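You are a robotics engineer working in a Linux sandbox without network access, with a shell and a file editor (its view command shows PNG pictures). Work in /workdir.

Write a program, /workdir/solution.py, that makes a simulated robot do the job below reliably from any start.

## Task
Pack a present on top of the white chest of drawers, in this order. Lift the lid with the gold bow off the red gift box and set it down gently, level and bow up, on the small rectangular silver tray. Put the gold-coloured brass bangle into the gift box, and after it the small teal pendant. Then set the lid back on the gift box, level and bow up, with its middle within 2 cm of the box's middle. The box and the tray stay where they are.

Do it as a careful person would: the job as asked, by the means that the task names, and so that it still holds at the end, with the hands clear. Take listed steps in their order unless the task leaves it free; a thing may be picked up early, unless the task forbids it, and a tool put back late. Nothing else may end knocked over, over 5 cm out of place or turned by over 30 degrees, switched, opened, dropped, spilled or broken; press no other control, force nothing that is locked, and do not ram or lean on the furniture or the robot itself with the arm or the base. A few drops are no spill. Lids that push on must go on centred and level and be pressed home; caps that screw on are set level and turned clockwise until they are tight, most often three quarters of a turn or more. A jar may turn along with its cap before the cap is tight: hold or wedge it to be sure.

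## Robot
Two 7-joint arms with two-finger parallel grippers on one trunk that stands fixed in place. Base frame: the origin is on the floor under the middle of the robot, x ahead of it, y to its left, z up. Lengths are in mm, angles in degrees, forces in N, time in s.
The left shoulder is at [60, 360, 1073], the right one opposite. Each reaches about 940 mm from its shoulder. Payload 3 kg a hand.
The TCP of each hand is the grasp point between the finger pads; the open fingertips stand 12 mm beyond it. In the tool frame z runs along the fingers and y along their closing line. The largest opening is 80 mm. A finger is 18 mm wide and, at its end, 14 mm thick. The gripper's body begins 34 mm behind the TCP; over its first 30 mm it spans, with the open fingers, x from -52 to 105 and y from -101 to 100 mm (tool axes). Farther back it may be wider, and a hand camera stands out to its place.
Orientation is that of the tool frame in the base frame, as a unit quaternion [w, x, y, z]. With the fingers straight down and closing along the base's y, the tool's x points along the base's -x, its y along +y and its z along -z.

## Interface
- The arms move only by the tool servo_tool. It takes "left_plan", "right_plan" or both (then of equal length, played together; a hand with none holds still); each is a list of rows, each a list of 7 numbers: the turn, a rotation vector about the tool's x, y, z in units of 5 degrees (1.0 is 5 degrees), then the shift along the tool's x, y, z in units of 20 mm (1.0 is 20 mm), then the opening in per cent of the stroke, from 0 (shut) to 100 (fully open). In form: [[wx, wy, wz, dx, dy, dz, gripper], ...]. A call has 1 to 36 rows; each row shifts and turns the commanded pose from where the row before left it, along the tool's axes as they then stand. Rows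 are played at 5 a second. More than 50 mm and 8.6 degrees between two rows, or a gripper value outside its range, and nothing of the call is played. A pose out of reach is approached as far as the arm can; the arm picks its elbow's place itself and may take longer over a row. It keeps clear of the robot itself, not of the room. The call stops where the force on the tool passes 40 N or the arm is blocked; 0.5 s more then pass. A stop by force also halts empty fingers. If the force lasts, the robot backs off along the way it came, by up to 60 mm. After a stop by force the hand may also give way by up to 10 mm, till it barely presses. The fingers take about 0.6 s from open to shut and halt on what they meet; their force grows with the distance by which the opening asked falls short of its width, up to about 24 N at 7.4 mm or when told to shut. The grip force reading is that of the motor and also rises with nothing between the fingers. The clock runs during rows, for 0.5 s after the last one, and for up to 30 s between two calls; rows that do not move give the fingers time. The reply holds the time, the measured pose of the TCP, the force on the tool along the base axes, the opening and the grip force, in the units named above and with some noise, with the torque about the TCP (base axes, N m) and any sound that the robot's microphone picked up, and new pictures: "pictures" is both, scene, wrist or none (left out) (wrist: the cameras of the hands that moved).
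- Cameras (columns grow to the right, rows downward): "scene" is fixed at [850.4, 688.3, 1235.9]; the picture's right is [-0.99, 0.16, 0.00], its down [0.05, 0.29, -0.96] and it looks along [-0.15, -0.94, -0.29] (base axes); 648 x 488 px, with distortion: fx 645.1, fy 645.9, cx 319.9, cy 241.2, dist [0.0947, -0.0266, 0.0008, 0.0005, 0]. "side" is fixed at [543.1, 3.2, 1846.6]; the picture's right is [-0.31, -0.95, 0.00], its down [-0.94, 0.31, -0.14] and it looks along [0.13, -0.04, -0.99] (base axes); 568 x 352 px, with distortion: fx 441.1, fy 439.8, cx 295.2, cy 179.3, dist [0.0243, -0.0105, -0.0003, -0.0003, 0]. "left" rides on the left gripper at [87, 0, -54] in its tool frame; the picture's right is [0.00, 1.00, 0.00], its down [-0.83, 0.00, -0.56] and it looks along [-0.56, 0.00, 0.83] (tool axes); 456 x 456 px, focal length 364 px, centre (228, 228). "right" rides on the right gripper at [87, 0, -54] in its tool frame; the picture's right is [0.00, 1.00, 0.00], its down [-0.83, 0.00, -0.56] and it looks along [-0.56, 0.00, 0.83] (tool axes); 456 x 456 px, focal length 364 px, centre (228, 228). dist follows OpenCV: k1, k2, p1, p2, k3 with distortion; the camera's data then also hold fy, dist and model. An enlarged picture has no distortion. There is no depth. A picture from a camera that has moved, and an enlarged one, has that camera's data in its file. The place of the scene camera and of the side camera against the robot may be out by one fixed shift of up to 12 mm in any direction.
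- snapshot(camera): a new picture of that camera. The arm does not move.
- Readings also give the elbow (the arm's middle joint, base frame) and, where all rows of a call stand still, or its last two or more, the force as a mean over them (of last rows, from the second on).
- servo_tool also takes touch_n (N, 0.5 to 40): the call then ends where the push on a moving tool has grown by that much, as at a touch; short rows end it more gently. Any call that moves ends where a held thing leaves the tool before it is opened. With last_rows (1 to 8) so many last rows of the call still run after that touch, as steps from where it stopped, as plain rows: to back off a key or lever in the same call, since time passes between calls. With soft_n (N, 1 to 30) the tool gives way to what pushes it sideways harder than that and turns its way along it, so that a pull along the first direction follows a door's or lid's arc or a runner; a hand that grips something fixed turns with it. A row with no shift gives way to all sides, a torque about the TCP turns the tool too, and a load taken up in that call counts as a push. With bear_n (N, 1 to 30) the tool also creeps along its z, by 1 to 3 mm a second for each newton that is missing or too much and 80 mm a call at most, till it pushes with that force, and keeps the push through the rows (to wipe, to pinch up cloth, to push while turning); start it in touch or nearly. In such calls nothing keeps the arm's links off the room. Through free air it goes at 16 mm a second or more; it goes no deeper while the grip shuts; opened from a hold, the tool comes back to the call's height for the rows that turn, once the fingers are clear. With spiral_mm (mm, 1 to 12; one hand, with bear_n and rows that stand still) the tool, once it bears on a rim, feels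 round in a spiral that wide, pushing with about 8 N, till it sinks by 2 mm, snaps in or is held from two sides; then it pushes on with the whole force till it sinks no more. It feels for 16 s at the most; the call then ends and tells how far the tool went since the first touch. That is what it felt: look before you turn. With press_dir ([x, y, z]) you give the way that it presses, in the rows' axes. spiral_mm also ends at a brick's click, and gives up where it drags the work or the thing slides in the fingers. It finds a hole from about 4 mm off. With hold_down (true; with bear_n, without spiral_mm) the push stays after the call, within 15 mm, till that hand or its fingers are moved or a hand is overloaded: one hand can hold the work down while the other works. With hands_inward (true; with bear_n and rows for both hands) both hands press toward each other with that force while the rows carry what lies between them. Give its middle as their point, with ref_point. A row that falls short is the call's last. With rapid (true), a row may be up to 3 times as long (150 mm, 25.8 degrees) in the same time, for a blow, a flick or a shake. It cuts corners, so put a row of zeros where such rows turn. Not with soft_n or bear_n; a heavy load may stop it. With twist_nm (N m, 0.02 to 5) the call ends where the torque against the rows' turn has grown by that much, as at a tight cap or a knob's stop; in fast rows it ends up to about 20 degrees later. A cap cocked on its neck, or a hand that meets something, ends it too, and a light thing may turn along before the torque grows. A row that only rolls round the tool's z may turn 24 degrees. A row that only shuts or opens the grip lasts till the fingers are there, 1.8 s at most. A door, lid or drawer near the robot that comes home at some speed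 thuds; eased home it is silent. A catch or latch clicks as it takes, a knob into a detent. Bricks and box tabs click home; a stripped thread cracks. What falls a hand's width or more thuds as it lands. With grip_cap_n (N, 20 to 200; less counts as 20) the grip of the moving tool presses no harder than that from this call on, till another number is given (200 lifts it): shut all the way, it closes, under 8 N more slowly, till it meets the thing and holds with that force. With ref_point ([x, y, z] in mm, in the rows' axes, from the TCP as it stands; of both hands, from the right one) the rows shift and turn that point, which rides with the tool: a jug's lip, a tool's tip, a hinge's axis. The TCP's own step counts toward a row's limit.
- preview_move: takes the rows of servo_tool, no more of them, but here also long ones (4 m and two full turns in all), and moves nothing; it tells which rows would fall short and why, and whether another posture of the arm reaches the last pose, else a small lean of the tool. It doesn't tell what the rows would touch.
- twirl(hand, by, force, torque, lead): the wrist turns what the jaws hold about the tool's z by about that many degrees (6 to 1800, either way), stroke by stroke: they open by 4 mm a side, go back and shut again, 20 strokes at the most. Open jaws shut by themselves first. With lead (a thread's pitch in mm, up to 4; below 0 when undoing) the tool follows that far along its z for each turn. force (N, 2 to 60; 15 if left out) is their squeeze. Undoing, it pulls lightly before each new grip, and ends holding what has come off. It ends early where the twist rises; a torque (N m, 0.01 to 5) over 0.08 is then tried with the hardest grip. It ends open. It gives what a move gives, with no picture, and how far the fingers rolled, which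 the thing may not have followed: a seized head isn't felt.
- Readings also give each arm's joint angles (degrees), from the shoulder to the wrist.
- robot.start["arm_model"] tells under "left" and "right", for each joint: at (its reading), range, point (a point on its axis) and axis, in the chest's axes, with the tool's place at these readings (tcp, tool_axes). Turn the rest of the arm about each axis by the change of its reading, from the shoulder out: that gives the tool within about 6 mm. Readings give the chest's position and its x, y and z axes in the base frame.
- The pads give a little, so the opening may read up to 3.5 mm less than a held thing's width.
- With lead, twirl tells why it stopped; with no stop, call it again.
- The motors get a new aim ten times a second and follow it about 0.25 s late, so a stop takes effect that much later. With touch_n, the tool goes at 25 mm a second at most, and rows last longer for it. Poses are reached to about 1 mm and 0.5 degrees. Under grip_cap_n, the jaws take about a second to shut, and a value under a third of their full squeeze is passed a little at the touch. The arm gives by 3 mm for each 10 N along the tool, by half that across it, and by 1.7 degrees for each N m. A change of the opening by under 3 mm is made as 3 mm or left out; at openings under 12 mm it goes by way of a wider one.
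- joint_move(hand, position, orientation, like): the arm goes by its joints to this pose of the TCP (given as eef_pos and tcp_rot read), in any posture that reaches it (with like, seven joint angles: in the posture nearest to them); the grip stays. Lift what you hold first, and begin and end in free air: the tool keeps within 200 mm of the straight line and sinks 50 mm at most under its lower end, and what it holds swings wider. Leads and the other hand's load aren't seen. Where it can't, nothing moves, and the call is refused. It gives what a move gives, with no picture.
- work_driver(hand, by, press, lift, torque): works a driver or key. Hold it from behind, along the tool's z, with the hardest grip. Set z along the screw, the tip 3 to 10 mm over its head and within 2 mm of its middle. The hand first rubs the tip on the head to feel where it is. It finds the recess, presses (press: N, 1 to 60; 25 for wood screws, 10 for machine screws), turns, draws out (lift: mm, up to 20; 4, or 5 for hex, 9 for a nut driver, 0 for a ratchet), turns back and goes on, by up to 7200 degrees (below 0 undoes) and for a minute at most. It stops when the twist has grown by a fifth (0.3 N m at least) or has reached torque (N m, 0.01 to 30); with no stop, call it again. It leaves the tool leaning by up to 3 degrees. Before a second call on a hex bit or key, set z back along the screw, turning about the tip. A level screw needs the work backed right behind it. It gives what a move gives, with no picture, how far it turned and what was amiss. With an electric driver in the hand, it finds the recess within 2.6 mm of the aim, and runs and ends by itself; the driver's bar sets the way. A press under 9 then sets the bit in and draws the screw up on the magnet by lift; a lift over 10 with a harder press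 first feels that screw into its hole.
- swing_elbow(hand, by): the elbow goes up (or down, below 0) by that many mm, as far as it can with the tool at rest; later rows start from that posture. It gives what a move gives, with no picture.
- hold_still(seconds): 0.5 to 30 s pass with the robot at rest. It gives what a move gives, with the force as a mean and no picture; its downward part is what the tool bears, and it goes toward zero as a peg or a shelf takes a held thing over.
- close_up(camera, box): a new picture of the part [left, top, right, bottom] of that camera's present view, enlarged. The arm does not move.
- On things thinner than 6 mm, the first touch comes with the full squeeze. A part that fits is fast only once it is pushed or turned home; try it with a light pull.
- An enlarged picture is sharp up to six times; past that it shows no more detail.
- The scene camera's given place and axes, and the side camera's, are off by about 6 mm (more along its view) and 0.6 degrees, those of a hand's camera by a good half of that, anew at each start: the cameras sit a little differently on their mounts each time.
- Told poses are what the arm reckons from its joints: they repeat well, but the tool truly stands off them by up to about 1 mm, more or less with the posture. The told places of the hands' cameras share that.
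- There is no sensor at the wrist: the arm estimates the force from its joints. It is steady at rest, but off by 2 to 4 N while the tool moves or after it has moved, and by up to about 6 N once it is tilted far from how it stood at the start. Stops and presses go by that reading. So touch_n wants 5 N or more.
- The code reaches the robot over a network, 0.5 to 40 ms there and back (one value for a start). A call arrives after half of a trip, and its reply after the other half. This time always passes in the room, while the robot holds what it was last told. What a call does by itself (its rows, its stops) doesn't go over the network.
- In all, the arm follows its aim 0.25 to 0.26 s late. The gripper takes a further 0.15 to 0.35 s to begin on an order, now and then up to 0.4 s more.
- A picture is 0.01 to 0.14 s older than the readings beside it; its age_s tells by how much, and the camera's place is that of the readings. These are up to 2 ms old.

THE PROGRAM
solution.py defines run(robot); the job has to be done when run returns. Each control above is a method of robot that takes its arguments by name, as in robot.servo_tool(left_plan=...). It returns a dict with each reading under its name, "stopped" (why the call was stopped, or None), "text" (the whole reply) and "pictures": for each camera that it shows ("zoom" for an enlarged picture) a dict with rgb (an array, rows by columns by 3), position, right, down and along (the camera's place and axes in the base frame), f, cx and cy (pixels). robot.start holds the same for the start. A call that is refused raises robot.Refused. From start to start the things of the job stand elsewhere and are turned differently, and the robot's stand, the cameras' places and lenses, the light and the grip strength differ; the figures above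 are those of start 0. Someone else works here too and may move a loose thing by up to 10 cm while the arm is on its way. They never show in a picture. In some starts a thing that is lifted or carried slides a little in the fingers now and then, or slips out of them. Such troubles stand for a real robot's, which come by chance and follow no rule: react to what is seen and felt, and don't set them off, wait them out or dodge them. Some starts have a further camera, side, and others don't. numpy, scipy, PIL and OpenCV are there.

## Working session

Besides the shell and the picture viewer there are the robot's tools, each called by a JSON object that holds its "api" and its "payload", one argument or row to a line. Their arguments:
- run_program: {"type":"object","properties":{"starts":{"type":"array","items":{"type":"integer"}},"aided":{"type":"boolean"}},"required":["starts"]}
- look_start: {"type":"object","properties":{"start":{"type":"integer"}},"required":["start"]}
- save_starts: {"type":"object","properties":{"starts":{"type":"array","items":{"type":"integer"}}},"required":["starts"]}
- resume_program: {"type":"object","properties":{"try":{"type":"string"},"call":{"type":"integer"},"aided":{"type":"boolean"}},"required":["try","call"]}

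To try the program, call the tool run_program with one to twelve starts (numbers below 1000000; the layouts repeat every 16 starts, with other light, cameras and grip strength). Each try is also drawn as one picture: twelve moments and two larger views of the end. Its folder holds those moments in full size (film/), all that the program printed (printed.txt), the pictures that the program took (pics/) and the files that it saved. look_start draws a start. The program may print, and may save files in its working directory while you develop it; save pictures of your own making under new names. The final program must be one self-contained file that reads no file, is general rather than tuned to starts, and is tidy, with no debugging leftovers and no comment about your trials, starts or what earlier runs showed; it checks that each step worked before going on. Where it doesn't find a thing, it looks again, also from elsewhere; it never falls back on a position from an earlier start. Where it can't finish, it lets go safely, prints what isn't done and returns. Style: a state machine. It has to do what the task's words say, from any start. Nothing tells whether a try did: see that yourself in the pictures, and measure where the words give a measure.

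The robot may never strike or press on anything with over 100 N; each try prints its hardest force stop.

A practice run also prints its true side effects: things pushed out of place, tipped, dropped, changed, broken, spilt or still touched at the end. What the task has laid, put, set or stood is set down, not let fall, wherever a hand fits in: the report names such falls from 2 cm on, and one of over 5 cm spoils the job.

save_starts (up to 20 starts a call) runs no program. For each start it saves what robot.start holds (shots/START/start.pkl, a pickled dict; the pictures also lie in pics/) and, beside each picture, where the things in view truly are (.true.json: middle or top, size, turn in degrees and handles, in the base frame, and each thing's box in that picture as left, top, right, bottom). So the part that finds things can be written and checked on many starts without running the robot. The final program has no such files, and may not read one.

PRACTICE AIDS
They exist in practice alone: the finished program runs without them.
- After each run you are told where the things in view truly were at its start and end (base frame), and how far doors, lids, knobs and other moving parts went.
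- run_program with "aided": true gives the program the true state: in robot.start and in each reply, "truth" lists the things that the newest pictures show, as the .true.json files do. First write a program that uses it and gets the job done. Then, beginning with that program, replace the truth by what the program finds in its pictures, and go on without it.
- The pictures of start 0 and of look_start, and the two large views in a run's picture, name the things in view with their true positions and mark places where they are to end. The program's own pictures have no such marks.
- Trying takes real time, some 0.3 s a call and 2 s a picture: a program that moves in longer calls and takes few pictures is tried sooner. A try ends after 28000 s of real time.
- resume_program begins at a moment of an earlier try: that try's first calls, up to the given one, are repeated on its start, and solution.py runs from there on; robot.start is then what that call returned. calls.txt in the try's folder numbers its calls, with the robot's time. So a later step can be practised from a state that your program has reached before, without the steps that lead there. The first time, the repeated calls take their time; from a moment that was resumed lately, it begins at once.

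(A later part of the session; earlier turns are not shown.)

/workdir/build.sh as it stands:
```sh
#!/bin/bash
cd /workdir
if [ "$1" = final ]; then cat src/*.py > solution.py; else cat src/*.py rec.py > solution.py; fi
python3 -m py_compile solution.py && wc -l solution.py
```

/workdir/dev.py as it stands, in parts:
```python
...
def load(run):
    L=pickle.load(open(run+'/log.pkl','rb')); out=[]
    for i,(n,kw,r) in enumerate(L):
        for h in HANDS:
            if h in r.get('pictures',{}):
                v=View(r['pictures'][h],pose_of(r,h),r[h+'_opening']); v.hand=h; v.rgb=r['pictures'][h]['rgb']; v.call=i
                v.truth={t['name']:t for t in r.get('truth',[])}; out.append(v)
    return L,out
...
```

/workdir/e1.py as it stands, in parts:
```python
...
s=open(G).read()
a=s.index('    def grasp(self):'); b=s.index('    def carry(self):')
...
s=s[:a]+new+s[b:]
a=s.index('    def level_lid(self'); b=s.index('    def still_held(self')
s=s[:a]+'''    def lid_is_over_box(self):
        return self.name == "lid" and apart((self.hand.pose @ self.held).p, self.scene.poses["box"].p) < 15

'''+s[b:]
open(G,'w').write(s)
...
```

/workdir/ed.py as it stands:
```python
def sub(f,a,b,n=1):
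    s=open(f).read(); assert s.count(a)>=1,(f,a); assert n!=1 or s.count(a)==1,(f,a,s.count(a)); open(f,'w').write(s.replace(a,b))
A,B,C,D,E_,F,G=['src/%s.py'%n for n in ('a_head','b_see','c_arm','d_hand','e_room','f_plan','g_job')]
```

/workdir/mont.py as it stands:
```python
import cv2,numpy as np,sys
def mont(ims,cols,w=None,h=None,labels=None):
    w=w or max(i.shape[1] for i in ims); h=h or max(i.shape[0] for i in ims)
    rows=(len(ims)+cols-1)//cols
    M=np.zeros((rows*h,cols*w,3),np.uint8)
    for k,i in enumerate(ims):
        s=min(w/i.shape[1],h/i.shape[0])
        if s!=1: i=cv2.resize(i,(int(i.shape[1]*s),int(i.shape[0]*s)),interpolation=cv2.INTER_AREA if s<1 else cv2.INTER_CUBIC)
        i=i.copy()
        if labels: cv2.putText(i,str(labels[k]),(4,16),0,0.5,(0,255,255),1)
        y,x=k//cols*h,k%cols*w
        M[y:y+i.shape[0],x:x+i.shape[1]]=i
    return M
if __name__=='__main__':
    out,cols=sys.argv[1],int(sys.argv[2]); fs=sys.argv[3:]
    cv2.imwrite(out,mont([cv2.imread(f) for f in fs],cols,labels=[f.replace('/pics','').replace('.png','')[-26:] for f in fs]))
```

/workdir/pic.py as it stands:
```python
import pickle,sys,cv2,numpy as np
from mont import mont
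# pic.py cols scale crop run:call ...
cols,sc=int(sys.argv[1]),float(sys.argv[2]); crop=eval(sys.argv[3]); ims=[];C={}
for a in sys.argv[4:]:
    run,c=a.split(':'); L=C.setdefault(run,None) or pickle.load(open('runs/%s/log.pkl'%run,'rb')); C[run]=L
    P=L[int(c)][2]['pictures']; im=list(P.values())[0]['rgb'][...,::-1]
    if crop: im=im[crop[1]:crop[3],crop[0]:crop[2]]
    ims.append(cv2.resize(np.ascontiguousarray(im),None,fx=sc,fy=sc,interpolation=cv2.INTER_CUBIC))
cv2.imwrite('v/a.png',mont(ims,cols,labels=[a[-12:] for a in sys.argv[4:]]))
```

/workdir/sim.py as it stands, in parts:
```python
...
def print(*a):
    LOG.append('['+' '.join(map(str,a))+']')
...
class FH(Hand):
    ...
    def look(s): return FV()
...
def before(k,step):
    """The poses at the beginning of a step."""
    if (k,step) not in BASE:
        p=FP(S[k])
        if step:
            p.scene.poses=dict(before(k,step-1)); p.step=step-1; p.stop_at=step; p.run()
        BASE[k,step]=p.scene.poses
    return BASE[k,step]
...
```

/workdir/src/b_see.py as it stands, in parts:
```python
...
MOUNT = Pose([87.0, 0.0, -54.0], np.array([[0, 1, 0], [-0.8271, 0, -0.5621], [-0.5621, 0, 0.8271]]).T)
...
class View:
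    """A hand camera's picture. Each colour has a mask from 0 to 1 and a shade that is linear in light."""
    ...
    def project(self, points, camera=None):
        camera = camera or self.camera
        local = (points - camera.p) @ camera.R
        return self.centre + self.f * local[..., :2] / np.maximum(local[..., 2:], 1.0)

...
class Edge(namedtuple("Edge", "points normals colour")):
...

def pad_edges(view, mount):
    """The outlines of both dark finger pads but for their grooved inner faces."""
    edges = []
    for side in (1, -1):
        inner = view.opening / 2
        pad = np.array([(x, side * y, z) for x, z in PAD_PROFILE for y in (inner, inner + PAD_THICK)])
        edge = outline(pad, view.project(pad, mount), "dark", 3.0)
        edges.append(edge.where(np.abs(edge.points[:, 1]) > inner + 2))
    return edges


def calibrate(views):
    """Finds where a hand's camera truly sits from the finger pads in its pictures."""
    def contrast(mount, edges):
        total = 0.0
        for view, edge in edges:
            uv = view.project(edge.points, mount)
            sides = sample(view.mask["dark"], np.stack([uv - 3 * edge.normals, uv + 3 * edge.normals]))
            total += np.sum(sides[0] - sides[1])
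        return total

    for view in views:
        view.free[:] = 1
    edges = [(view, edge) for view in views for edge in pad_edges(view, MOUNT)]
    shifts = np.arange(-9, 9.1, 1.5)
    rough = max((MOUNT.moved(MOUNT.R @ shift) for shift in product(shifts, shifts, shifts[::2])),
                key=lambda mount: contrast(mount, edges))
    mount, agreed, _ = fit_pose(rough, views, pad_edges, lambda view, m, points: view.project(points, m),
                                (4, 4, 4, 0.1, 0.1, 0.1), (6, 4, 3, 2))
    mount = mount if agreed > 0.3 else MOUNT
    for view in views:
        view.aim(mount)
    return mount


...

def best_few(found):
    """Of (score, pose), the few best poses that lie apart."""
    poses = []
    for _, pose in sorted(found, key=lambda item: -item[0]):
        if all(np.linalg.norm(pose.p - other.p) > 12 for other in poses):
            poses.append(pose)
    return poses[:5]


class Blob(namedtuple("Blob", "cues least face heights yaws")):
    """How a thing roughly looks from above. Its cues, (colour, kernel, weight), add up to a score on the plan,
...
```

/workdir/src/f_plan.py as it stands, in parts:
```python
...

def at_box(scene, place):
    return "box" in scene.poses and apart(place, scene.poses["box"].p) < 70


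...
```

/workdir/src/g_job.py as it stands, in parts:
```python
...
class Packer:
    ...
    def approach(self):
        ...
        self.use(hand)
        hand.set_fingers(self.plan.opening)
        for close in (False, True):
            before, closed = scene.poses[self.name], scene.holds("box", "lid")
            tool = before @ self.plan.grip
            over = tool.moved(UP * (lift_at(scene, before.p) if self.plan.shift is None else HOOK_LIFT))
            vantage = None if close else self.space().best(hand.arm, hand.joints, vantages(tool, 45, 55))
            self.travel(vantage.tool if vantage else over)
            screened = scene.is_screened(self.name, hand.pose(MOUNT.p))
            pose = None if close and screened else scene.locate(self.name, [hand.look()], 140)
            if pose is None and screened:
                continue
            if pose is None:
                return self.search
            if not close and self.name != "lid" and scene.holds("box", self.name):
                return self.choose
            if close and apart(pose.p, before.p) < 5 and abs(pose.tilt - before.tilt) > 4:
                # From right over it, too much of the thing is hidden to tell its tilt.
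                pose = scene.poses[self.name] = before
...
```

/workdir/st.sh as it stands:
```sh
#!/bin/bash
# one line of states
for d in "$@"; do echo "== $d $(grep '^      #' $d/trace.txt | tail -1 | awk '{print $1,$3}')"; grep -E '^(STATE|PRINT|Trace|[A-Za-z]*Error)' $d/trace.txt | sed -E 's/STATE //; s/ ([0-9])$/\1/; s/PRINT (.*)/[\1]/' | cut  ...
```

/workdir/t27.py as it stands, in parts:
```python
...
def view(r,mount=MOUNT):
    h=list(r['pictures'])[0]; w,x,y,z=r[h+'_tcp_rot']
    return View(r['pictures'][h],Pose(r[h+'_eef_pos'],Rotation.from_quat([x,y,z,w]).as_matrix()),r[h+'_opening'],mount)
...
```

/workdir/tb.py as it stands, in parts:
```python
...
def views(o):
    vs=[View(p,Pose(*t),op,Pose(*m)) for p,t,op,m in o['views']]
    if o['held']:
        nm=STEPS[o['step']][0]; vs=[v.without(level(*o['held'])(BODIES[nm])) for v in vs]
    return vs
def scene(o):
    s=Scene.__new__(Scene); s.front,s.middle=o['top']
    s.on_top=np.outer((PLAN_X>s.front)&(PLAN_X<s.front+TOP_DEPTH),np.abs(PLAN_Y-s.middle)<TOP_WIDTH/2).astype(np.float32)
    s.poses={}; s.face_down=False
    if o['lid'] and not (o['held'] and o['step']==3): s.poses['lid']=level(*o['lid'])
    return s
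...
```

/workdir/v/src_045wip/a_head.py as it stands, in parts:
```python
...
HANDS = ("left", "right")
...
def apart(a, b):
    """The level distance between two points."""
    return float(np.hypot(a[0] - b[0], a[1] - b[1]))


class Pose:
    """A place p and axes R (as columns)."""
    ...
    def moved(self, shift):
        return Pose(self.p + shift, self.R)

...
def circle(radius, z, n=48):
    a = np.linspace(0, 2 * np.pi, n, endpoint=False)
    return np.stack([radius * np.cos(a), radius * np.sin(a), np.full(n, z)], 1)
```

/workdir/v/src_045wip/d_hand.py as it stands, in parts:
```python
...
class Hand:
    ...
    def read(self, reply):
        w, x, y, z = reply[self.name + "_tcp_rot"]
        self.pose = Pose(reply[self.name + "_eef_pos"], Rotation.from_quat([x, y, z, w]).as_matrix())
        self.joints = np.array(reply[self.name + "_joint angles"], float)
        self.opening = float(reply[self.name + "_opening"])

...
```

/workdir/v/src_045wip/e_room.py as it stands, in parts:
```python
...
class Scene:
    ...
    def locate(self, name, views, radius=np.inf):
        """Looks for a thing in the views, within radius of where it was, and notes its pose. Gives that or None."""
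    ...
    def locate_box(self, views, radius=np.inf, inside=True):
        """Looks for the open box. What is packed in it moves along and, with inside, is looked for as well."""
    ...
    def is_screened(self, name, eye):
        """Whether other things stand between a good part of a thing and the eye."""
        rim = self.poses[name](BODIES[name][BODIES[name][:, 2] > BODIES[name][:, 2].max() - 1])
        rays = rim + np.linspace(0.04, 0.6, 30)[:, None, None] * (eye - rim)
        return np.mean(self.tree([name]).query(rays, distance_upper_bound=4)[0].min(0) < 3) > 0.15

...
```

```bash
cd /workdir && awk '/^STATE approach 3/{f=1} f' runs/047_start196/trace.txt | grep -vE '^      #' | cut -c1-210 | head -48; grep -n 'locate box' runs/047_start196/trace.txt | sed -E 's/ +nfit.*//' | head -4; grep -B12 -m1 'met something' runs/047_start196/trace.txt | cut -c1-150
```

```text
STATE approach 3
    locate lid -> [881.5, -154.0, 867.9] yaw 3.5 tilt 3.3   nfit 6 [881.5, -154.0, 867.9] yaw 3.5 tilt 3.3 0.81 0.71 | [881.1, -153.1, 860.0] yaw 3.4 tilt 0.0 0.55 0.73
STATE choose 3
    plan lid box right score 33 lean 30 head 7 op 38 back 2
STATE approach 3
    locate lid -> [881.5, -152.1, 867.1] yaw 3.4 tilt 0.6   nfit 2 [881.5, -152.1, 867.1] yaw 3.4 tilt 0.6 0.80 1.00 | [883.1, -150.1, 860.0] yaw 3.4 tilt 0.0 0.37 1.00
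    locate lid -> [881.4, -151.7, 865.9] yaw 3.5 tilt 3.1   nfit 2 [881.4, -151.7, 865.9] yaw 3.5 tilt 3.1 0.73 0.72 | [880.8, -150.1, 860.0] yaw 3.4 tilt 0.0 0.48 0.69
STATE grasp 3
STATE pick_up 3
    still_held True held [-22.4   5.3  42.2]   nfit 2 [881.8, -156.8, 889.8] yaw 7.1 tilt 2.8 0.93 0.64 | [881.8, -156.9, 890.0] yaw 7.1 tilt 3.0 0.92 0.64
STATE carry 3
    still_held True held [-22.4   5.4  42. ]   nfit 2 [707.2, 6.3, 908.0] yaw 2.7 tilt 0.4 0.92 0.64 | [707.2, 6.3, 908.0] yaw 2.7 tilt 0.4 0.92 0.64
    locate box -> [726.4, -1.2, 860.0] yaw 4.4 tilt 0.0   nfit 12 [726.3, 14.2, 860.0] yaw 93.0 tilt 0.0 0.34 0.33 | [726.4, 12.6, 860.0] yaw 93.0 tilt 0.0 0.36 0.33
STATE carry 3
STATE set_aside 3
    clings False at 886.5   nfit 6 [826.9, -179.4, 886.8] yaw -0.0 tilt 1.6 0.15 0.64 | [826.3, -176.8, 887.5] yaw 0.0 tilt 2.0 0.30 0.60 | [826.3, -170.3, 867.4] yaw 0.0 tilt 0.6 0.99 0.57 | [826.3, -163.1, 88
STATE survey 3
    locate box -> [803.5, 8.6, 860.0] yaw 2.6 tilt 0.0   nfit 12 [995.5, -353.4, 860.0] yaw 52.6 tilt 0.0 0.06 1.00 | [994.9, -353.8, 860.0] yaw 52.5 tilt 0.0 0.06 1.00
    locate bangle -> [803.9, 10.4, 864.0] yaw 0.1 tilt 0.0   nfit 12 [804.3, 10.1, 862.3] yaw -1.8 tilt 0.9 0.68 1.00 | [803.9, 10.4, 863.4] yaw -5.7 tilt 0.0 0.69 1.00
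    locate pendant -> [802.8, 9.2, 864.0] yaw 155.9 tilt 0.0   nfit 2 [803.3, 9.7, 861.5] yaw 163.9 tilt 0.0 0.74 1.00 | [802.8, 9.2, 863.7] yaw 165.9 tilt 0.0 0.67 1.00
    locate lid -> [825.2, -169.8, 860.0] yaw -0.2 tilt 0.0   nfit 4 [823.1, -171.8, 868.3] yaw 0.4 tilt 2.6 0.71 1.00 | [825.2, -169.8, 860.0] yaw -0.2 tilt 0.0 0.59 1.00
    locate tray -> [672.0, 12.0, 860.0] yaw -12.0 tilt 0.0   nfit 0 
STATE choose 3
    plan lid box right score 29 lean 25 head 3 op 38 back 2
STATE approach 3
    locate lid -> [827.1, -169.9, 866.6] yaw 0.1 tilt 0.7   nfit 2 [827.1, -169.9, 866.6] yaw 0.1 tilt 0.7 0.79 1.00 | [828.4, -171.4, 860.2] yaw 0.2 tilt 0.0 0.38 1.00
    locate lid -> [827.2, -170.2, 866.8] yaw 0.3 tilt 3.4   nfit 2 [827.2, -170.2, 866.8] yaw 0.3 tilt 3.4 0.73 0.71 | [826.5, -172.0, 860.0] yaw 0.2 tilt 0.0 0.50 0.69
STATE grasp 3
STATE pick_up 3
    still_held True held [-18.7   2.8  47.6]   nfit 2 [827.9, -172.6, 888.7] yaw 3.1 tilt 1.9 0.95 0.68 | [827.9, -172.6, 888.7] yaw 3.1 tilt 1.9 0.95 0.68
STATE carry 3
    still_held True held [-18.7   2.8  47.7]   nfit 2 [709.5, 2.6, 908.3] yaw 2.9 tilt 0.1 0.95 0.68 | [709.5, 2.6, 908.3] yaw 2.9 tilt 0.1 0.95 0.68
    locate box -> [727.6, 0.1, 860.0] yaw 3.0 tilt 0.0   nfit 12 [727.6, -1.0, 860.0] yaw 2.9 tilt 0.0 0.75 0.34 | [727.6, 0.1, 860.0] yaw 3.0 tilt 0.0 0.75 0.34
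STATE carry 3
STATE set_aside 3
    clings False at 886.5   nfit 6 [827.4, -179.1, 885.9] yaw 0.7 tilt 1.5 0.23 0.68 | [827.2, -176.7, 885.9] yaw 1.0 tilt 4.1 0.34 0.63 | [825.4, -171.3, 866.5] yaw 0.5 tilt 1.0 0.98 0.68 | [827.0, -162.9, 885
STATE survey 3
    locate box -> [803.2, 8.2, 860.0] yaw 2.8 tilt 0.0   nfit 12 [1001.1, -351.6, 860.0] yaw 48.1 tilt 0.0 0.08 1.00 | [1001.9, -351.4, 860.0] yaw 48.0 tilt 0.0 0.08 1.00
    locate bangle -> [803.3, 9.7, 864.0] yaw 0.1 tilt 0.0   nfit 2 [803.7, 9.6, 861.6] yaw 2.4 tilt 1.4 0.72 1.00 | [803.3, 9.7, 863.4] yaw 4.0 tilt 0.0 0.72 1.00
    locate pendant -> [802.9, 7.7, 864.0] yaw 156.8 tilt 0.0   nfit 2 [803.1, 9.3, 860.7] yaw 157.3 tilt 0.0 0.82 1.00 | [802.9, 7.7, 863.9] yaw 156.8 tilt 0.0 0.71 1.00
    locate lid -> [821.5, -173.3, 866.2] yaw 0.2 tilt 0.7   nfit 2 [821.5, -173.3, 866.2] yaw 0.2 tilt 0.7 0.73 1.00 | [823.1, -171.5, 860.1] yaw -0.0 tilt 0.0 0.59 1.00
    locate tray -> [672.0, 12.0, 860.0] yaw -8.0 tilt 0.0   nfit 0 
STATE choose 3
    plan lid box right score 28 lean 20 head 4 op 38 back 2
STATE approach 3
    locate lid -> [826.1, -171.5, 866.1] yaw 0.2 tilt 1.0   nfit 2 [826.1, -171.5, 866.1] yaw 0.2 tilt 1.0 0.77 1.00 | [827.1, -172.7, 860.2] yaw 0.3 tilt 0.0 0.39 1.00
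    locate lid -> [825.3, -169.0, 860.0] yaw 0.4 tilt 0.0   nfit 2 [826.3, -170.5, 865.6] yaw 0.2 tilt 2.0 0.75 0.71 | [825.3, -169.0, 860.0] yaw 0.4 tilt 0.0 0.50 0.73
STATE grasp 3
23:    locate box -> [802.5, 8.3, 860.0] yaw 2.5 tilt 0.0
86:    locate box -> [803.3, 8.3, 860.0] yaw 2.6 tilt 0.0
331:    locate box -> [801.6, 10.9, 860.0] yaw 2.6 tilt 0.0
347:    locate box -> [801.7, 11.1, 860.0] yaw 2.7 tilt 0.0
    plan pendant box left score -1 lean 25 head -3 op 37 back 0
STATE approach 2
      #60 l t=349 n=2 [745.5, -15.2, 924.2] op 37.2 F[0, 0, 2] q[35, 45, -7, 77, -5, 46, -142] 
      #61 l t=350 n=1 [745.5, -15.3, 935.2] op 37.2 F[-1, 0, 1] q[35, 44, -7, 77, -5, 47, -142] 
      #62 l t=352 n=2 [699.7, -13.5, 935.8] op 37.2 F[0, 0, 1] q[40, 34, -10, 99, -14, 26, -139] 
      #63 l t=353 n=1 [700.1, -13.6, 937.0] op 37.2 F[0, 0, 0] q[40, 34, -10, 99, -14, 26, -139] PIC 
    locate pendant -> [745.3, -15.7, 860.0] yaw 163.9 tilt 0.0   nfit 2 [745.5, -15.8, 862.0] yaw 159.7 tilt 0.0 1.00 1.00 | [745.3, -15.7, 860.2] yaw
      #64 l t=354 n=2 [745.1, -15.9, 937.0] op 37.2 F[0, 0, 1] q[38, 41, -10, 87, -11, 32, -142] 
      #65 l t=355 n=1 [745.1, -16.1, 924.8] op 37.2 F[0, 1, 1] q[38, 42, -11, 87, -11, 31, -141] 
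STATE grasp 2
      #66 l t=356 n=1 [745.6, -14.7, 924.4] op 37.2 F[1, 0, 1] q[38, 42, -10, 87, -11, 30, -141] 
      #67 l t=359 n=36 [745.8, -15.7, 899.4] op 37.2 F[0, 0, 2] q[38, 44, -11, 87, -12, 28, -140] STOP stopped in row 15 (left hand): the force on the
PRINT Setback: the fingers met something over the pendant
```

```bash
cd /workdir && grep -nE 'PIC|^STATE' runs/047_start196/trace.txt | awk '/STATE approach 3/{f=1} f' | head -24 | awk '{printf "%s %s; ", $2,$3}'; echo; grep -E 'PIC' runs/047_start196/trace.txt | awk '{printf "%s%s ", $1,$2}'
```

```text
approach 3; #175 r; choose 3; approach 3; #179 r; #182 r; grasp 3; pick_up 3; #188 r; carry 3; #191 r; carry 3; set_aside 3; #196 r; survey 3; #202 l; #204 l; #206 l; #210 r; #212 r; #214 r; choose 3; approach 3; #219 r; 
#3l #5l #7l #11r #13r #15r #19r #22r #27r #33r #40l #42l #44l #48r #50r #52r #57l #63l #72l #76l #82l #85l #92l #96l #102l #111l #115l #118l #125l #129l #135l #141l #147l #155l #158l #160l #169l #175r #179r #182r #188r #191r #196r #202l #204l #206l #210r #212r #214r #219r #222r #228r #231r #236r #243l #245l #247l #251r #253r #255r #259r #262r #267r #270r #273r #276r #279r #282r #287r #289r 
```

```bash
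cd /workdir && python3 pic.py 4 0.66 None 047_start196:57 047_start196:63 047_start196:169 047_start196:179 047_start196:191 047_start196:231 047_start196:270 047_start196:212
```

```text
(no output)
```

View /workdir/v/a.png

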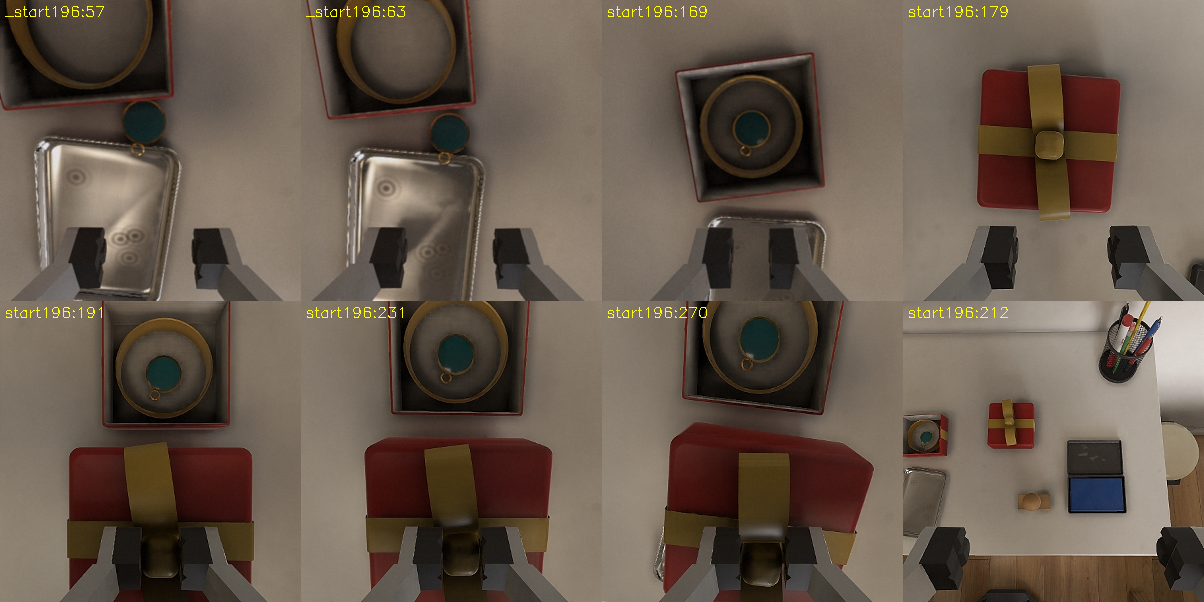

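```bash
cd /workdir && cat > t39.py <<'E'
# calibration on logged runs
import os; os.environ['OMP_NUM_THREADS']='1'
import pickle,glob,sys,re
exec(''.join(open(f).read() for f in sorted(glob.glob('src/*.py'))))
def view_of(rep,h,mount=MOUNT):
    w,x,y,z=rep[h+'_tcp_rot']; return View(rep['pictures'][h],Pose(rep[h+'_eef_pos'],Rotation.from_quat([x,y,z,w]).as_matrix()),rep[h+'_opening'],mount)
fp=fit_pose; last=[]
def fit_pose(*a):
    r=fp(*a); last.append(r); return r
if __name__=='__main__':
  for run in sys.argv[1:]:
    L=pickle.load(open(run+'/log.pkl','rb')); out=[]
    for h in HANDS:
        reps=[r for _,_,r in L if h in (r.get('pictures') or {})][:4]
        m=calibrate([view_of(r,h) for r in reps]); 
        out.append('%s %s %.2f op%s'%(h[0],(MOUNT.R.T@(last[-1][0].p-MOUNT.p)).round(1),last[-1][1],[r[h+'_opening'] for r in reps][:2]))
    print(run[5:],' | '.join(out))
E
python3 t39.py runs/047_start196 runs/046_start200 runs/043_start1*
```

```text
047_start196 l [ 0.8 -3.5  1. ] 0.82 op[79.8, 79.8] | r [ 0.3 -5.5 -3.6] 0.41 op[80.2, 80.2]
046_start200 l [-2.8 -2.7 -6.2] 0.87 op[80.1, 80.1] | r [ 1.7 -0.4  3.7] 0.79 op[80.1, 80.1]
043_start177 l [ 1.1 -5.2  3.3] 0.76 op[80.1, 80.1] | r [ 1.7  2.  -4. ] 0.86 op[80.1, 80.1]
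043_start178 l [-0.7 -1.1  3.1] 0.83 op[80.0, 80.0] | r [-4.7 -0.7  2.5] 0.83 op[80.0, 80.0]
043_start179 l [-0.7 -2.2  4.8] 0.84 op[80.0, 80.0] | r [-1.6  1.3 -4.2] 0.83 op[80.0, 80.0]
043_start180 l [ 0.1  1.5 -4.4] 0.86 op[80.0, 80.0] | r [ 1.8 -1.2 -5.5] 0.86 op[80.0, 80.0]
043_start181 l [1.6 0.3 0.5] 0.90 op[80.2, 80.2] | r [ 2.9 -1.3  3.2] 0.65 op[80.2, 80.2]
043_start182 l [-0.2 -1.6  7.1] 0.67 op[80.1, 80.1] | r [-2.6  0.7 -1.6] 0.89 op[80.1, 80.1]
043_start183 l [-0.3 -6.8  2.2] 0.85 op[80.0, 80.0] | r [ 1.  -2.2  0.1] 0.87 op[80.0, 80.0]
043_start184 l [-0.7 -2.8  7.3] 0.66 op[79.9, 79.9] | r [-1.5 -1.5  2.9] 0.81 op[79.9, 79.9]
043_start185 l [-0.9 -1.3  9.5] 0.82 op[80.0, 80.0] | r [-0.8 -2.7 -0.3] 0.90 op[80.0, 80.0]
043_start186 l [ 0.4 -1.5  2.4] 0.95 op[79.9, 79.9] | r [-0.8  2.4  6.3] 0.74 op[79.9, 79.9]
043_start187 l [ 4.9 -1.3  4.7] 0.84 op[79.9, 79.9] | r [ 1.3 -4.2  4.9] 0.77 op[79.9, 79.9]
043_start188 l [ 0.8 -1.   6.7] 0.77 op[80.0, 80.0] | r [-1.5 -1.6  8. ] 0.70 op[80.0, 80.0]
```

```bash
cd /workdir && cat > t40.py <<'E'
from t39 import *
import t39
L=pickle.load(open('runs/047_start196/log.pkl','rb')); h='right'
reps=[(i,r) for i,(_,_,r) in enumerate(L) if h in (r.get('pictures') or {})]
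for ids in ([0,11,13,15],[0],[11],[13],[15],[19],[22],[175],[179],[210,212,214]):
    calibrate([view_of(L[i][2],h) for i in ids]); r=t39.last[-1]
    print(ids,(MOUNT.R.T@(r[0].p-MOUNT.p)).round(1),round(r[1],2))
ims=[]
m=calibrate([view_of(L[i][2],h) for i in (0,11,13,15)])
for i in (0,11,13,15):
    v=view_of(L[i][2],h); im=cv2.resize(np.ascontiguousarray(L[i][2]['pictures'][h]['rgb'][300:,:,::-1]),None,fx=1.4,fy=1.4)
    for e in pad_edges(v,m):
        for u,w in v.project(e.points,m): cv2.circle(im,(int((u+.5)*1.4),int((w-299.5)*1.4)),1,(0,255,0),-1)
    ims.append(im)
cv2.imwrite('v/a.png',np.vstack([np.hstack(ims[:2]),np.hstack(ims[2:])]))
E
python3 t40.py
```

```text
[0, 11, 13, 15] [ 0.3 -5.5 -3.6] 0.41
[0] [ 0.3 -5.5 -3.6] 0.44
[11] [ 0.3 -5.5 -3.6] 0.44
[13] [ 0.2 -5.5 -3.5] 0.42
[15] [-4.3 -1.5  4.6] 0.87
[19] [-4.  -1.4  4.4] 0.87
[22] [-3.9 -1.4  4.3] 0.86
[175] [-0.  -5.8 -9.8] 0.39
[179] [-0.1 -5.9 -9.9] 0.38
[210, 212, 214] [-4.1 -1.7  4.2] 0.76
```

View /workdir/v/a.png

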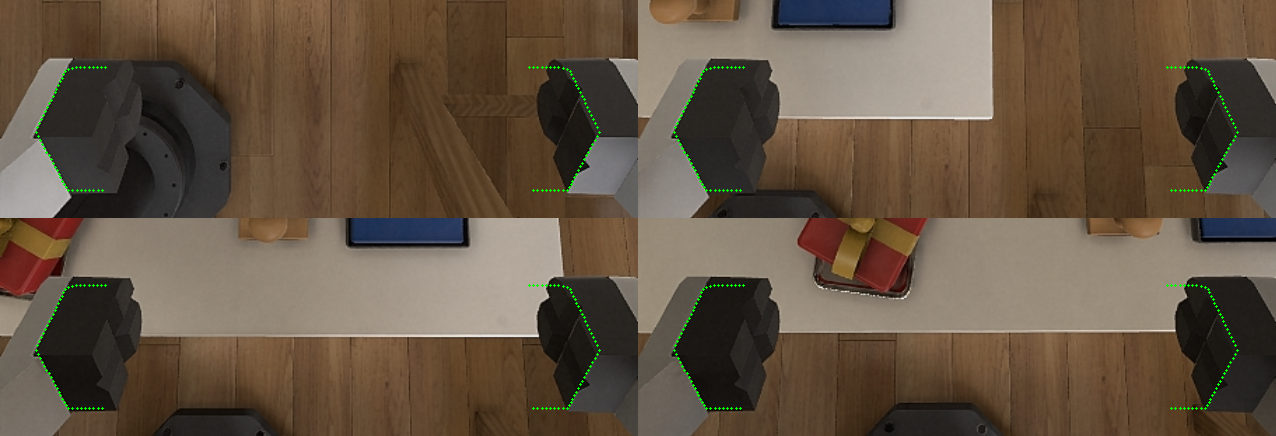

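```bash
cd /workdir && grep -n "def best_few" -A8 src/b_see.py && python3 - <<'E'
from ed import *
sub(B,'''    rough = max((MOUNT.moved(MOUNT.R @ shift) for shift in product(shifts, shifts, shifts[::2])),
                key=lambda mount: contrast(mount, edges))
    mount, agreed, _ = fit_pose(rough, views, pad_edges, lambda view, m, points: view.project(points, m),
                                (4, 4, 4, 0.1, 0.1, 0.1), (6, 4, 3, 2))
    mount = mount if agreed > 0.3 else MOUNT
''','''    mounts = [MOUNT.moved(MOUNT.R @ shift) for shift in product(shifts, shifts, shifts[::2])]
    fits = [fit_pose(rough, views, pad_edges, lambda view, mount, points: view.project(points, mount),
                     (4, 4, 4, 0.1, 0.1, 0.1), (6, 4, 3, 2))
            for rough in best_few([(contrast(mount, edges), mount) for mount in mounts], 2.9, 12)]
    mount, agreed, _ = max(fits, key=lambda fit: fit[1])
    mount = mount if agreed > 0.3 else MOUNT
''')
sub(B,'''def best_few(found):
    """Of (score, pose), the few best poses that lie apart."""
    poses = []
    for _, pose in sorted(found, key=lambda item: -item[0]):
        if all(np.linalg.norm(pose.p - other.p) > 12 for other in poses):
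            poses.append(pose)
    return poses[:5]


''','')
sub(B,'''def pad_edges(view, mount):''','''def best_few(found, spacing=12.0, most=5):
    """Of (score, pose), the few best poses that lie apart."""
    poses = []
    for _, pose in sorted(found, key=lambda item: -item[0]):
        if len(poses) < most and all(np.linalg.norm(pose.p - other.p) > spacing for other in poses):
            poses.append(pose)
    return poses


def pad_edges(view, mount):''')
E
cat > t41.py <<'E'
# calibration, first start against best start, on the pictures of all runs
from t39 import *
import t39,json,multiprocessing as mp
cv2.setNumThreads(1)
def one(run):
    out=[]
    for h in HANDS:
        fs=sorted(glob.glob(run+'/pics/*_%s.json'%h))[:4]; views=[]
        if len(fs)<4: continue
        for f in fs:
            d=json.load(open(f)); pic={'rgb':cv2.imread(f[:-4]+'png')[...,::-1],'f':d['f'],'cx':d['cx'],'cy':d['cy']}
            views.append(View(pic,Pose([0,0,0]),80.0))
        t39.last.clear(); calibrate(views); a=t39.last[0]; k=int(np.argmax([r[1] for r in t39.last])); b=t39.last[k]
        out.append((run[5:],h[0],a[1],b[1],k,np.linalg.norm(a[0].p-b[0].p),(MOUNT.R.T@(b[0].p-MOUNT.p)).round(1)))
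    return out
runs=sorted(r for r in glob.glob('runs/0*') if r[5:8] in ('023','024','033','034','037','043','044','047'))
with mp.Pool(2) as p: R=[x for o in p.map(one,runs) for x in o]
print(len(R),'best agreed percentiles',np.percentile([r[3] for r in R],[0,2,10,50]).round(2))
for r in R:
    if r[5]>1.0 or r[3]<0.62: print(r[0],r[1],'%.2f -> %.2f k%d d%.1f'%r[2:6],r[6])
E
cat runs/044_start196/pics/019_right.json | head -c 400; echo; time python3 t41.py
```

```text
315:def best_few(found):
316-    """Of (score, pose), the few best poses that lie apart."""
317-    poses = []
318-    for _, pose in sorted(found, key=lambda item: -item[0]):
319-        if all(np.linalg.norm(pose.p - other.p) > 12 for other in poses):
320-            poses.append(pose)
321-    return poses[:5]
322-
323-
{"position": [673.5, -451.2, 1342.3], "right": [0.0032, -1.0, -0.001], "down": [-0.9826, -0.003, -0.1858], "along": [0.1858, 0.0016, -0.9826], "f": 364.4, "cx": 228.0, "cy": 228.0, "age_s": 0.027}
170 best agreed percentiles [0.63 0.67 0.74 0.86]
034_start155 r 0.58 -> 0.66 k1 d3.4 [-0.5  2.1  7.1]
047_start196 r 0.41 -> 0.72 k4 d9.6 [-4.1 -1.7  4.3]
real	0m41.985s
user	1m16.571s
sys	0m2.856s
```

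```bash
cd /workdir && python3 - <<'E'
from ed import *
sub(G,'''            screened = scene.is_screened(self.name, hand.pose(MOUNT.p))
            pose = None if close and screened else scene.locate(self.name, [hand.look()], 140)
''','''            view, screened = hand.look(), scene.is_screened(self.name, hand.pose(MOUNT.p))
            if not close and self.name != "lid" and at_box(scene, before.p, 110):
                scene.locate_box([view], 15, inside=False)
            pose = None if close and screened else scene.locate(self.name, [view], 140)
''')
sub(F,'''def at_box(scene, place):
    return "box" in scene.poses and apart(place, scene.poses["box"].p) < 70
''','''def at_box(scene, place, radius=70.0):
    return "box" in scene.poses and apart(place, scene.poses["box"].p) < radius
''')
E
./build.sh
```

```text
1952 solution.py
```

{"api": "resume_program", "payload": {
  "try": "044_start196",
  "call": 119
}}

```text
start 196: the program ran to its end; ended at 443 s after 110 calls; force stops 0; side effects: none; picture: runs/048_start196/film.png
truly, at the start (base frame, mm): box lid middle [799.0, 13.0, 892.0], turned 180.0 degrees; silver tray top [669.0, 15.0, 864.0], turned 172.0 degrees; brass bangle middle [770.0, -165.0, 868.0], turned 148.0 degrees; gift box middle [799.0, 13.0, 876.0], turned 180.0 degrees; teal resin pendant middle [687.0, 123.0, 863.0], turned 5.0 degrees; rubber stamp middle [670.0, -212.0, 899.0], turned -90.0 degrees; kitchen scale tare button middle [634.0, 275.0, 879.0], slid to -0.0 (shut 0.0, open 2.0); kitchen scale middle [720.0, 330.0, 869.0], turned -90.0 degrees; ink pad middle [720.0, -332.0, 868.0], turned -90.0 degrees; silver display tray middle [669.0, 15.0, 864.0], turned 172.0 degrees; middle left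 small parts cabinet drawer middle [965.0, 145.0, 1257.0], slid to 0.0 (shut 0.0, open 125.0); bottom left small parts cabinet drawer middle [965.0, 145.0, 1160.0], slid to 0.0 (shut 0.0, open 125.0)
truly, at the end (base frame, mm): box lid middle [799.0, 11.0, 892.0], turned -177.0 degrees; silver tray top [669.0, 15.0, 864.0], turned 172.0 degrees; brass bangle middle [798.0, 12.0, 872.0], turned 163.0 degrees; gift box middle [799.0, 11.0, 876.0], turned -177.0 degrees; teal resin pendant middle [794.0, 14.0, 867.0], turned 60.0 degrees; kitchen scale tare button middle [634.0, 275.0, 879.0], slid to -0.0 (shut 0.0, open 2.0); ink pad middle [720.0, -332.0, 868.0], turned -90.0 degrees; kitchen scale middle [720.0, 330.0, 869.0], turned -90.0 degrees; rubber stamp middle [670.0, -212.0, 899.0], turned -90.0 degrees; pencil middle [933.0, -374.0, 949.0], turned -29.0 degrees; pen middle [936.0, -405.0, 935.0], turned 29.0 degrees
truly, parts that move: kitchen scale tare button slides from 0 (shut) to 2 (open) mm: -0 at the start, -0 to -0 on the way, -0 at the end; middle left small parts cabinet drawer slides from 0 (shut) to 125 (open) mm: 0 at the start, 0 to 0 on the way, 0 at the end; bottom left small parts cabinet drawer slides from 0 (shut) to 125 (open) mm: 0 at the start, 0 to 0 on the way, 0 at the end; middle second small parts cabinet drawer slides from 0 (shut) to 125 (open) mm: 0 at the start, 0 to 0 on the way, 0 at the end; bottom second small parts cabinet drawer slides from 0 (shut) to 125 (open) mm: 0 at the start, 0 to 0 on the way, 0 at the end; middle third small parts cabinet drawer slides from 0 (shut) to 125 (open) mm: 0 at the start, 0 to 0 on the way, 0 at the end; bottom third small parts cabinet drawer slides from 0 (shut) to 125 (open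) mm: 0 at the start, 0 to 0 on the way, 0 at the end; middle right small parts cabinet drawer slides from 0 (shut) to 125 (open) mm: 0 at the start, 0 to 0 on the way, 0 at the end
The present is packed.
```

{"api": "resume_program", "payload": {
  "try": "044_start190",
  "call": 64
}}

```text
start 190: the program ran to its end; ended at 449 s after 165 calls; force stops 0; side effects: none; picture: runs/049_start190/film.png
truly, at the start (base frame, mm): box lid middle [849.0, 13.0, 892.0], turned 180.0 degrees; silver tray top [756.0, 163.0, 864.0], turned 90.0 degrees; brass bangle middle [872.0, 118.0, 868.0], turned 1.0 degrees; gift box middle [849.0, 13.0, 876.0], turned 180.0 degrees; teal resin pendant middle [701.0, -43.0, 863.0], turned 17.0 degrees; rubber stamp middle [720.0, -212.0, 899.0], turned -90.0 degrees; middle right small parts cabinet drawer middle [1015.0, -146.0, 1257.0], slid to 0.0 (shut 0.0, open 125.0); bottom right small parts cabinet drawer middle [1015.0, -146.0, 1160.0], slid to 0.0 (shut 0.0, open 125.0); kitchen scale tare button middle [684.0, 275.0, 879.0], slid to -0.0 (shut 0.0, open 2.0); middle third small parts cabinet drawer middle [1015.0, -49.0, 1257.0], slid to 0.0 (shut 0.0, open 125.0); bottom third small parts cabinet drawer middle [1015.0, -49.0, 1160.0], slid to 0.0 (shut 0.0, open 125.0); ink pad middle [770.0, -332.0, 868.0], turned -90.0 degrees; top third small parts cabinet drawer middle [1015.0, -49.0, 1354.0], slid to 0.0 (shut 0.0, open 125.0); middle second small parts cabinet drawer middle [1015.0, 48.0, 1257.0], slid to 0.0 (shut 0.0, open 125.0); bottom second small parts cabinet drawer middle [1015.0, 48.0, 1160.0], slid to 0.0 (shut 0.0, open 125.0); silver display tray middle [756.0, 163.0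, 864.0], turned 90.0 degrees
truly, at the end (base frame, mm): box lid middle [850.0, 15.0, 892.0], turned -178.0 degrees; silver tray top [756.0, 163.0, 864.0], turned 90.0 degrees; brass bangle middle [852.0, 12.0, 872.0], turned 18.0 degrees; gift box middle [851.0, 15.0, 876.0], turned -178.0 degrees; teal resin pendant middle [849.0, 14.0, 867.0], turned 47.0 degrees; kitchen scale tare button middle [684.0, 275.0, 879.0], slid to -0.0 (shut 0.0, open 2.0); ink pad middle [770.0, -332.0, 868.0], turned -90.0 degrees; kitchen scale middle [770.0, 330.0, 869.0], turned -90.0 degrees; rubber stamp middle [720.0, -212.0, 899.0], turned -90.0 degrees
truly, parts that move: middle right small parts cabinet drawer slides from 0 (shut) to 125 (open) mm: 0 at the start, 0 to 0 on the way, 0 at the end; bottom right small parts cabinet drawer slides from 0 (shut) to 125 (open) mm: 0 at the start, 0 to 0 on the way, 0 at the end; kitchen scale tare button slides from 0 (shut) to 2 (open) mm: -0 at the start, -0 to -0 on the way, -0 at the end; middle third small parts cabinet drawer slides from 0 (shut) to 125 (open) mm: 0 at the start, 0 to 0 on the way, 0 at the end; bottom third small parts cabinet drawer slides from 0 (shut) to 125 (open) mm: 0 at the start, 0 to 0 on the way, 0 at the end; top third small parts cabinet drawer slides from 0 (shut) to 125 (open) mm: 0 at the start, 0 to 0 on the way, 0 at the end; middle second small parts cabinet drawer slides from 0 (shut) to 125 (open) mm: 0 at the start, 0 to 0 on the way, 0 at the end; bottom second small parts cabinet drawer slides from 0 (shut) to 125 (open) mm: 0 at the start, 0 to 0 on the way, 0 at the end
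No clear way to take the bangle
The present is packed.
```

```bash
cd /workdir && ./st.sh runs/048_start196 runs/049_start190;  grep -E 'plan .* score|STATE (choose|grasp|set_down|draw)|locate (bangle)|PRINT' runs/049_start190/trace.txt | sed -E 's/ +nfit.*//; s/ q\[[^]]*\]//' | cut -c1-90 | head -50; cp -r src v/src_049
```

```text
== runs/048_start196 #109 t=443
survey0 choose1 approach2 grasp2 pick_up2 carry2 set_aside2 survey2 choose2 approach2 grasp2 pick_up2 carry2 set_down2 check2 choose2 approach3 choose3 approach3 grasp3 pick_up3 carry3 set_down3 check3 choose3 finish3 [The present is packed.] 
== runs/049_start190 #164 t=449
survey0 choose1 approach1 grasp1 pick_up1 carry1 set_aside1 survey1 choose1 [No clear way to take the bangle] survey1 choose1 approach1 draw_nearer1 choose1 approach1 grasp1 pick_up1 carry1 set_down1 check1 choose1 approach2 choose2 approach2 grasp2 pick_up2 carry2 set_down2 check2 choose2 approach3 grasp3 pick_up3 carry3 set_down3 check3 choose3 finish3 [The present is packed.] 
    locate bangle -> [953.0, 79.2, 860.0] yaw 0.0 tilt 0.0
    locate bangle -> [953.0, 79.2, 860.0] yaw 0.0 tilt 0.0
STATE choose 1
    plan bangle box right score 19 lean 25 head 15 op 12 back 2
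    plan bangle box left score 17 lean 25 head -15 op 12 back 2
    plan lid top right score 6 lean 42 head -14 op 38 back 3
STATE grasp 1
    locate bangle -> [952.2, 78.6, 860.0] yaw 0.0 tilt 0.0
STATE choose 1
    plan bangle box left score 23 lean 25 head -15 op 12 back 2
    plan bangle box left score 23 lean 25 head -15 op 12 back 2
PRINT No clear way to take the bangle
    locate bangle -> [951.8, 79.0, 860.0] yaw 0.0 tilt 0.0
STATE choose 1
    plan bangle box left score 16 lean 25 head -15 op 12 back 2
    plan bangle box left score 19 lean 25 head 0 op 12 back 2
    locate bangle -> [948.4, 78.4, 860.0] yaw 0.0 tilt 0.0
    locate bangle -> [948.4, 78.4, 860.0] yaw 0.1 tilt 0.0
STATE draw_nearer 1
STATE choose 1
    plan bangle box left score 26 lean 25 head -30 op 12 back 2
    locate bangle -> [857.2, 98.4, 860.0] yaw 0.1 tilt 0.0
    locate bangle -> [856.2, 98.5, 860.0] yaw 0.2 tilt 0.0
STATE grasp 1
STATE set_down 1
    locate bangle -> [854.9, 11.4, 867.7] yaw 16.5 tilt 5.4
    locate bangle -> [854.9, 11.4, 867.7] yaw 16.5 tilt 5.4
STATE choose 1
    plan pendant box left score 27 lean 25 head 27 op 37 back 0
STATE choose 2
    plan pendant box left score 26 lean 25 head -35 op 37 back 0
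STATE grasp 2
    locate bangle -> [853.8, 11.7, 864.0] yaw 16.5 tilt 0.0
STATE set_down 2
    locate bangle -> [855.0, 11.0, 864.0] yaw 16.5 tilt 0.0
STATE choose 2
    plan lid box right score 28 lean 25 head -17 op 38 back 2
STATE grasp 3
STATE set_down 3
STATE choose 3
PRINT The present is packed.
```

```bash
cd /workdir && ./build.sh final && awk 'length>120{print FILENAME": "FNR": "length}' solution.py; python3 - <<'E'
import ast,re,collections
src=open('/workdir/solution.py').read(); t=ast.parse(src)
names=collections.Counter(re.findall(r'[A-Za-z_]\w*',src))
defs=set()
for n in ast.walk(t):
    if isinstance(n,(ast.FunctionDef,ast.ClassDef)): defs.add(n.name)
    if isinstance(n,ast.Name) and isinstance(n.ctx,ast.Store): defs.add(n.id)
    if isinstance(n,ast.Attribute) and isinstance(n.ctx,ast.Store): defs.add(n.attr)
    if isinstance(n,ast.alias): defs.add(n.asname or n.name)
print([d for d in defs if names[d]<2])
E
cp solution.py v/final_050.py; rm -rf v/src_050; cp -r src v/src_050
```

```text
1799 solution.py
['__matmul__']
```

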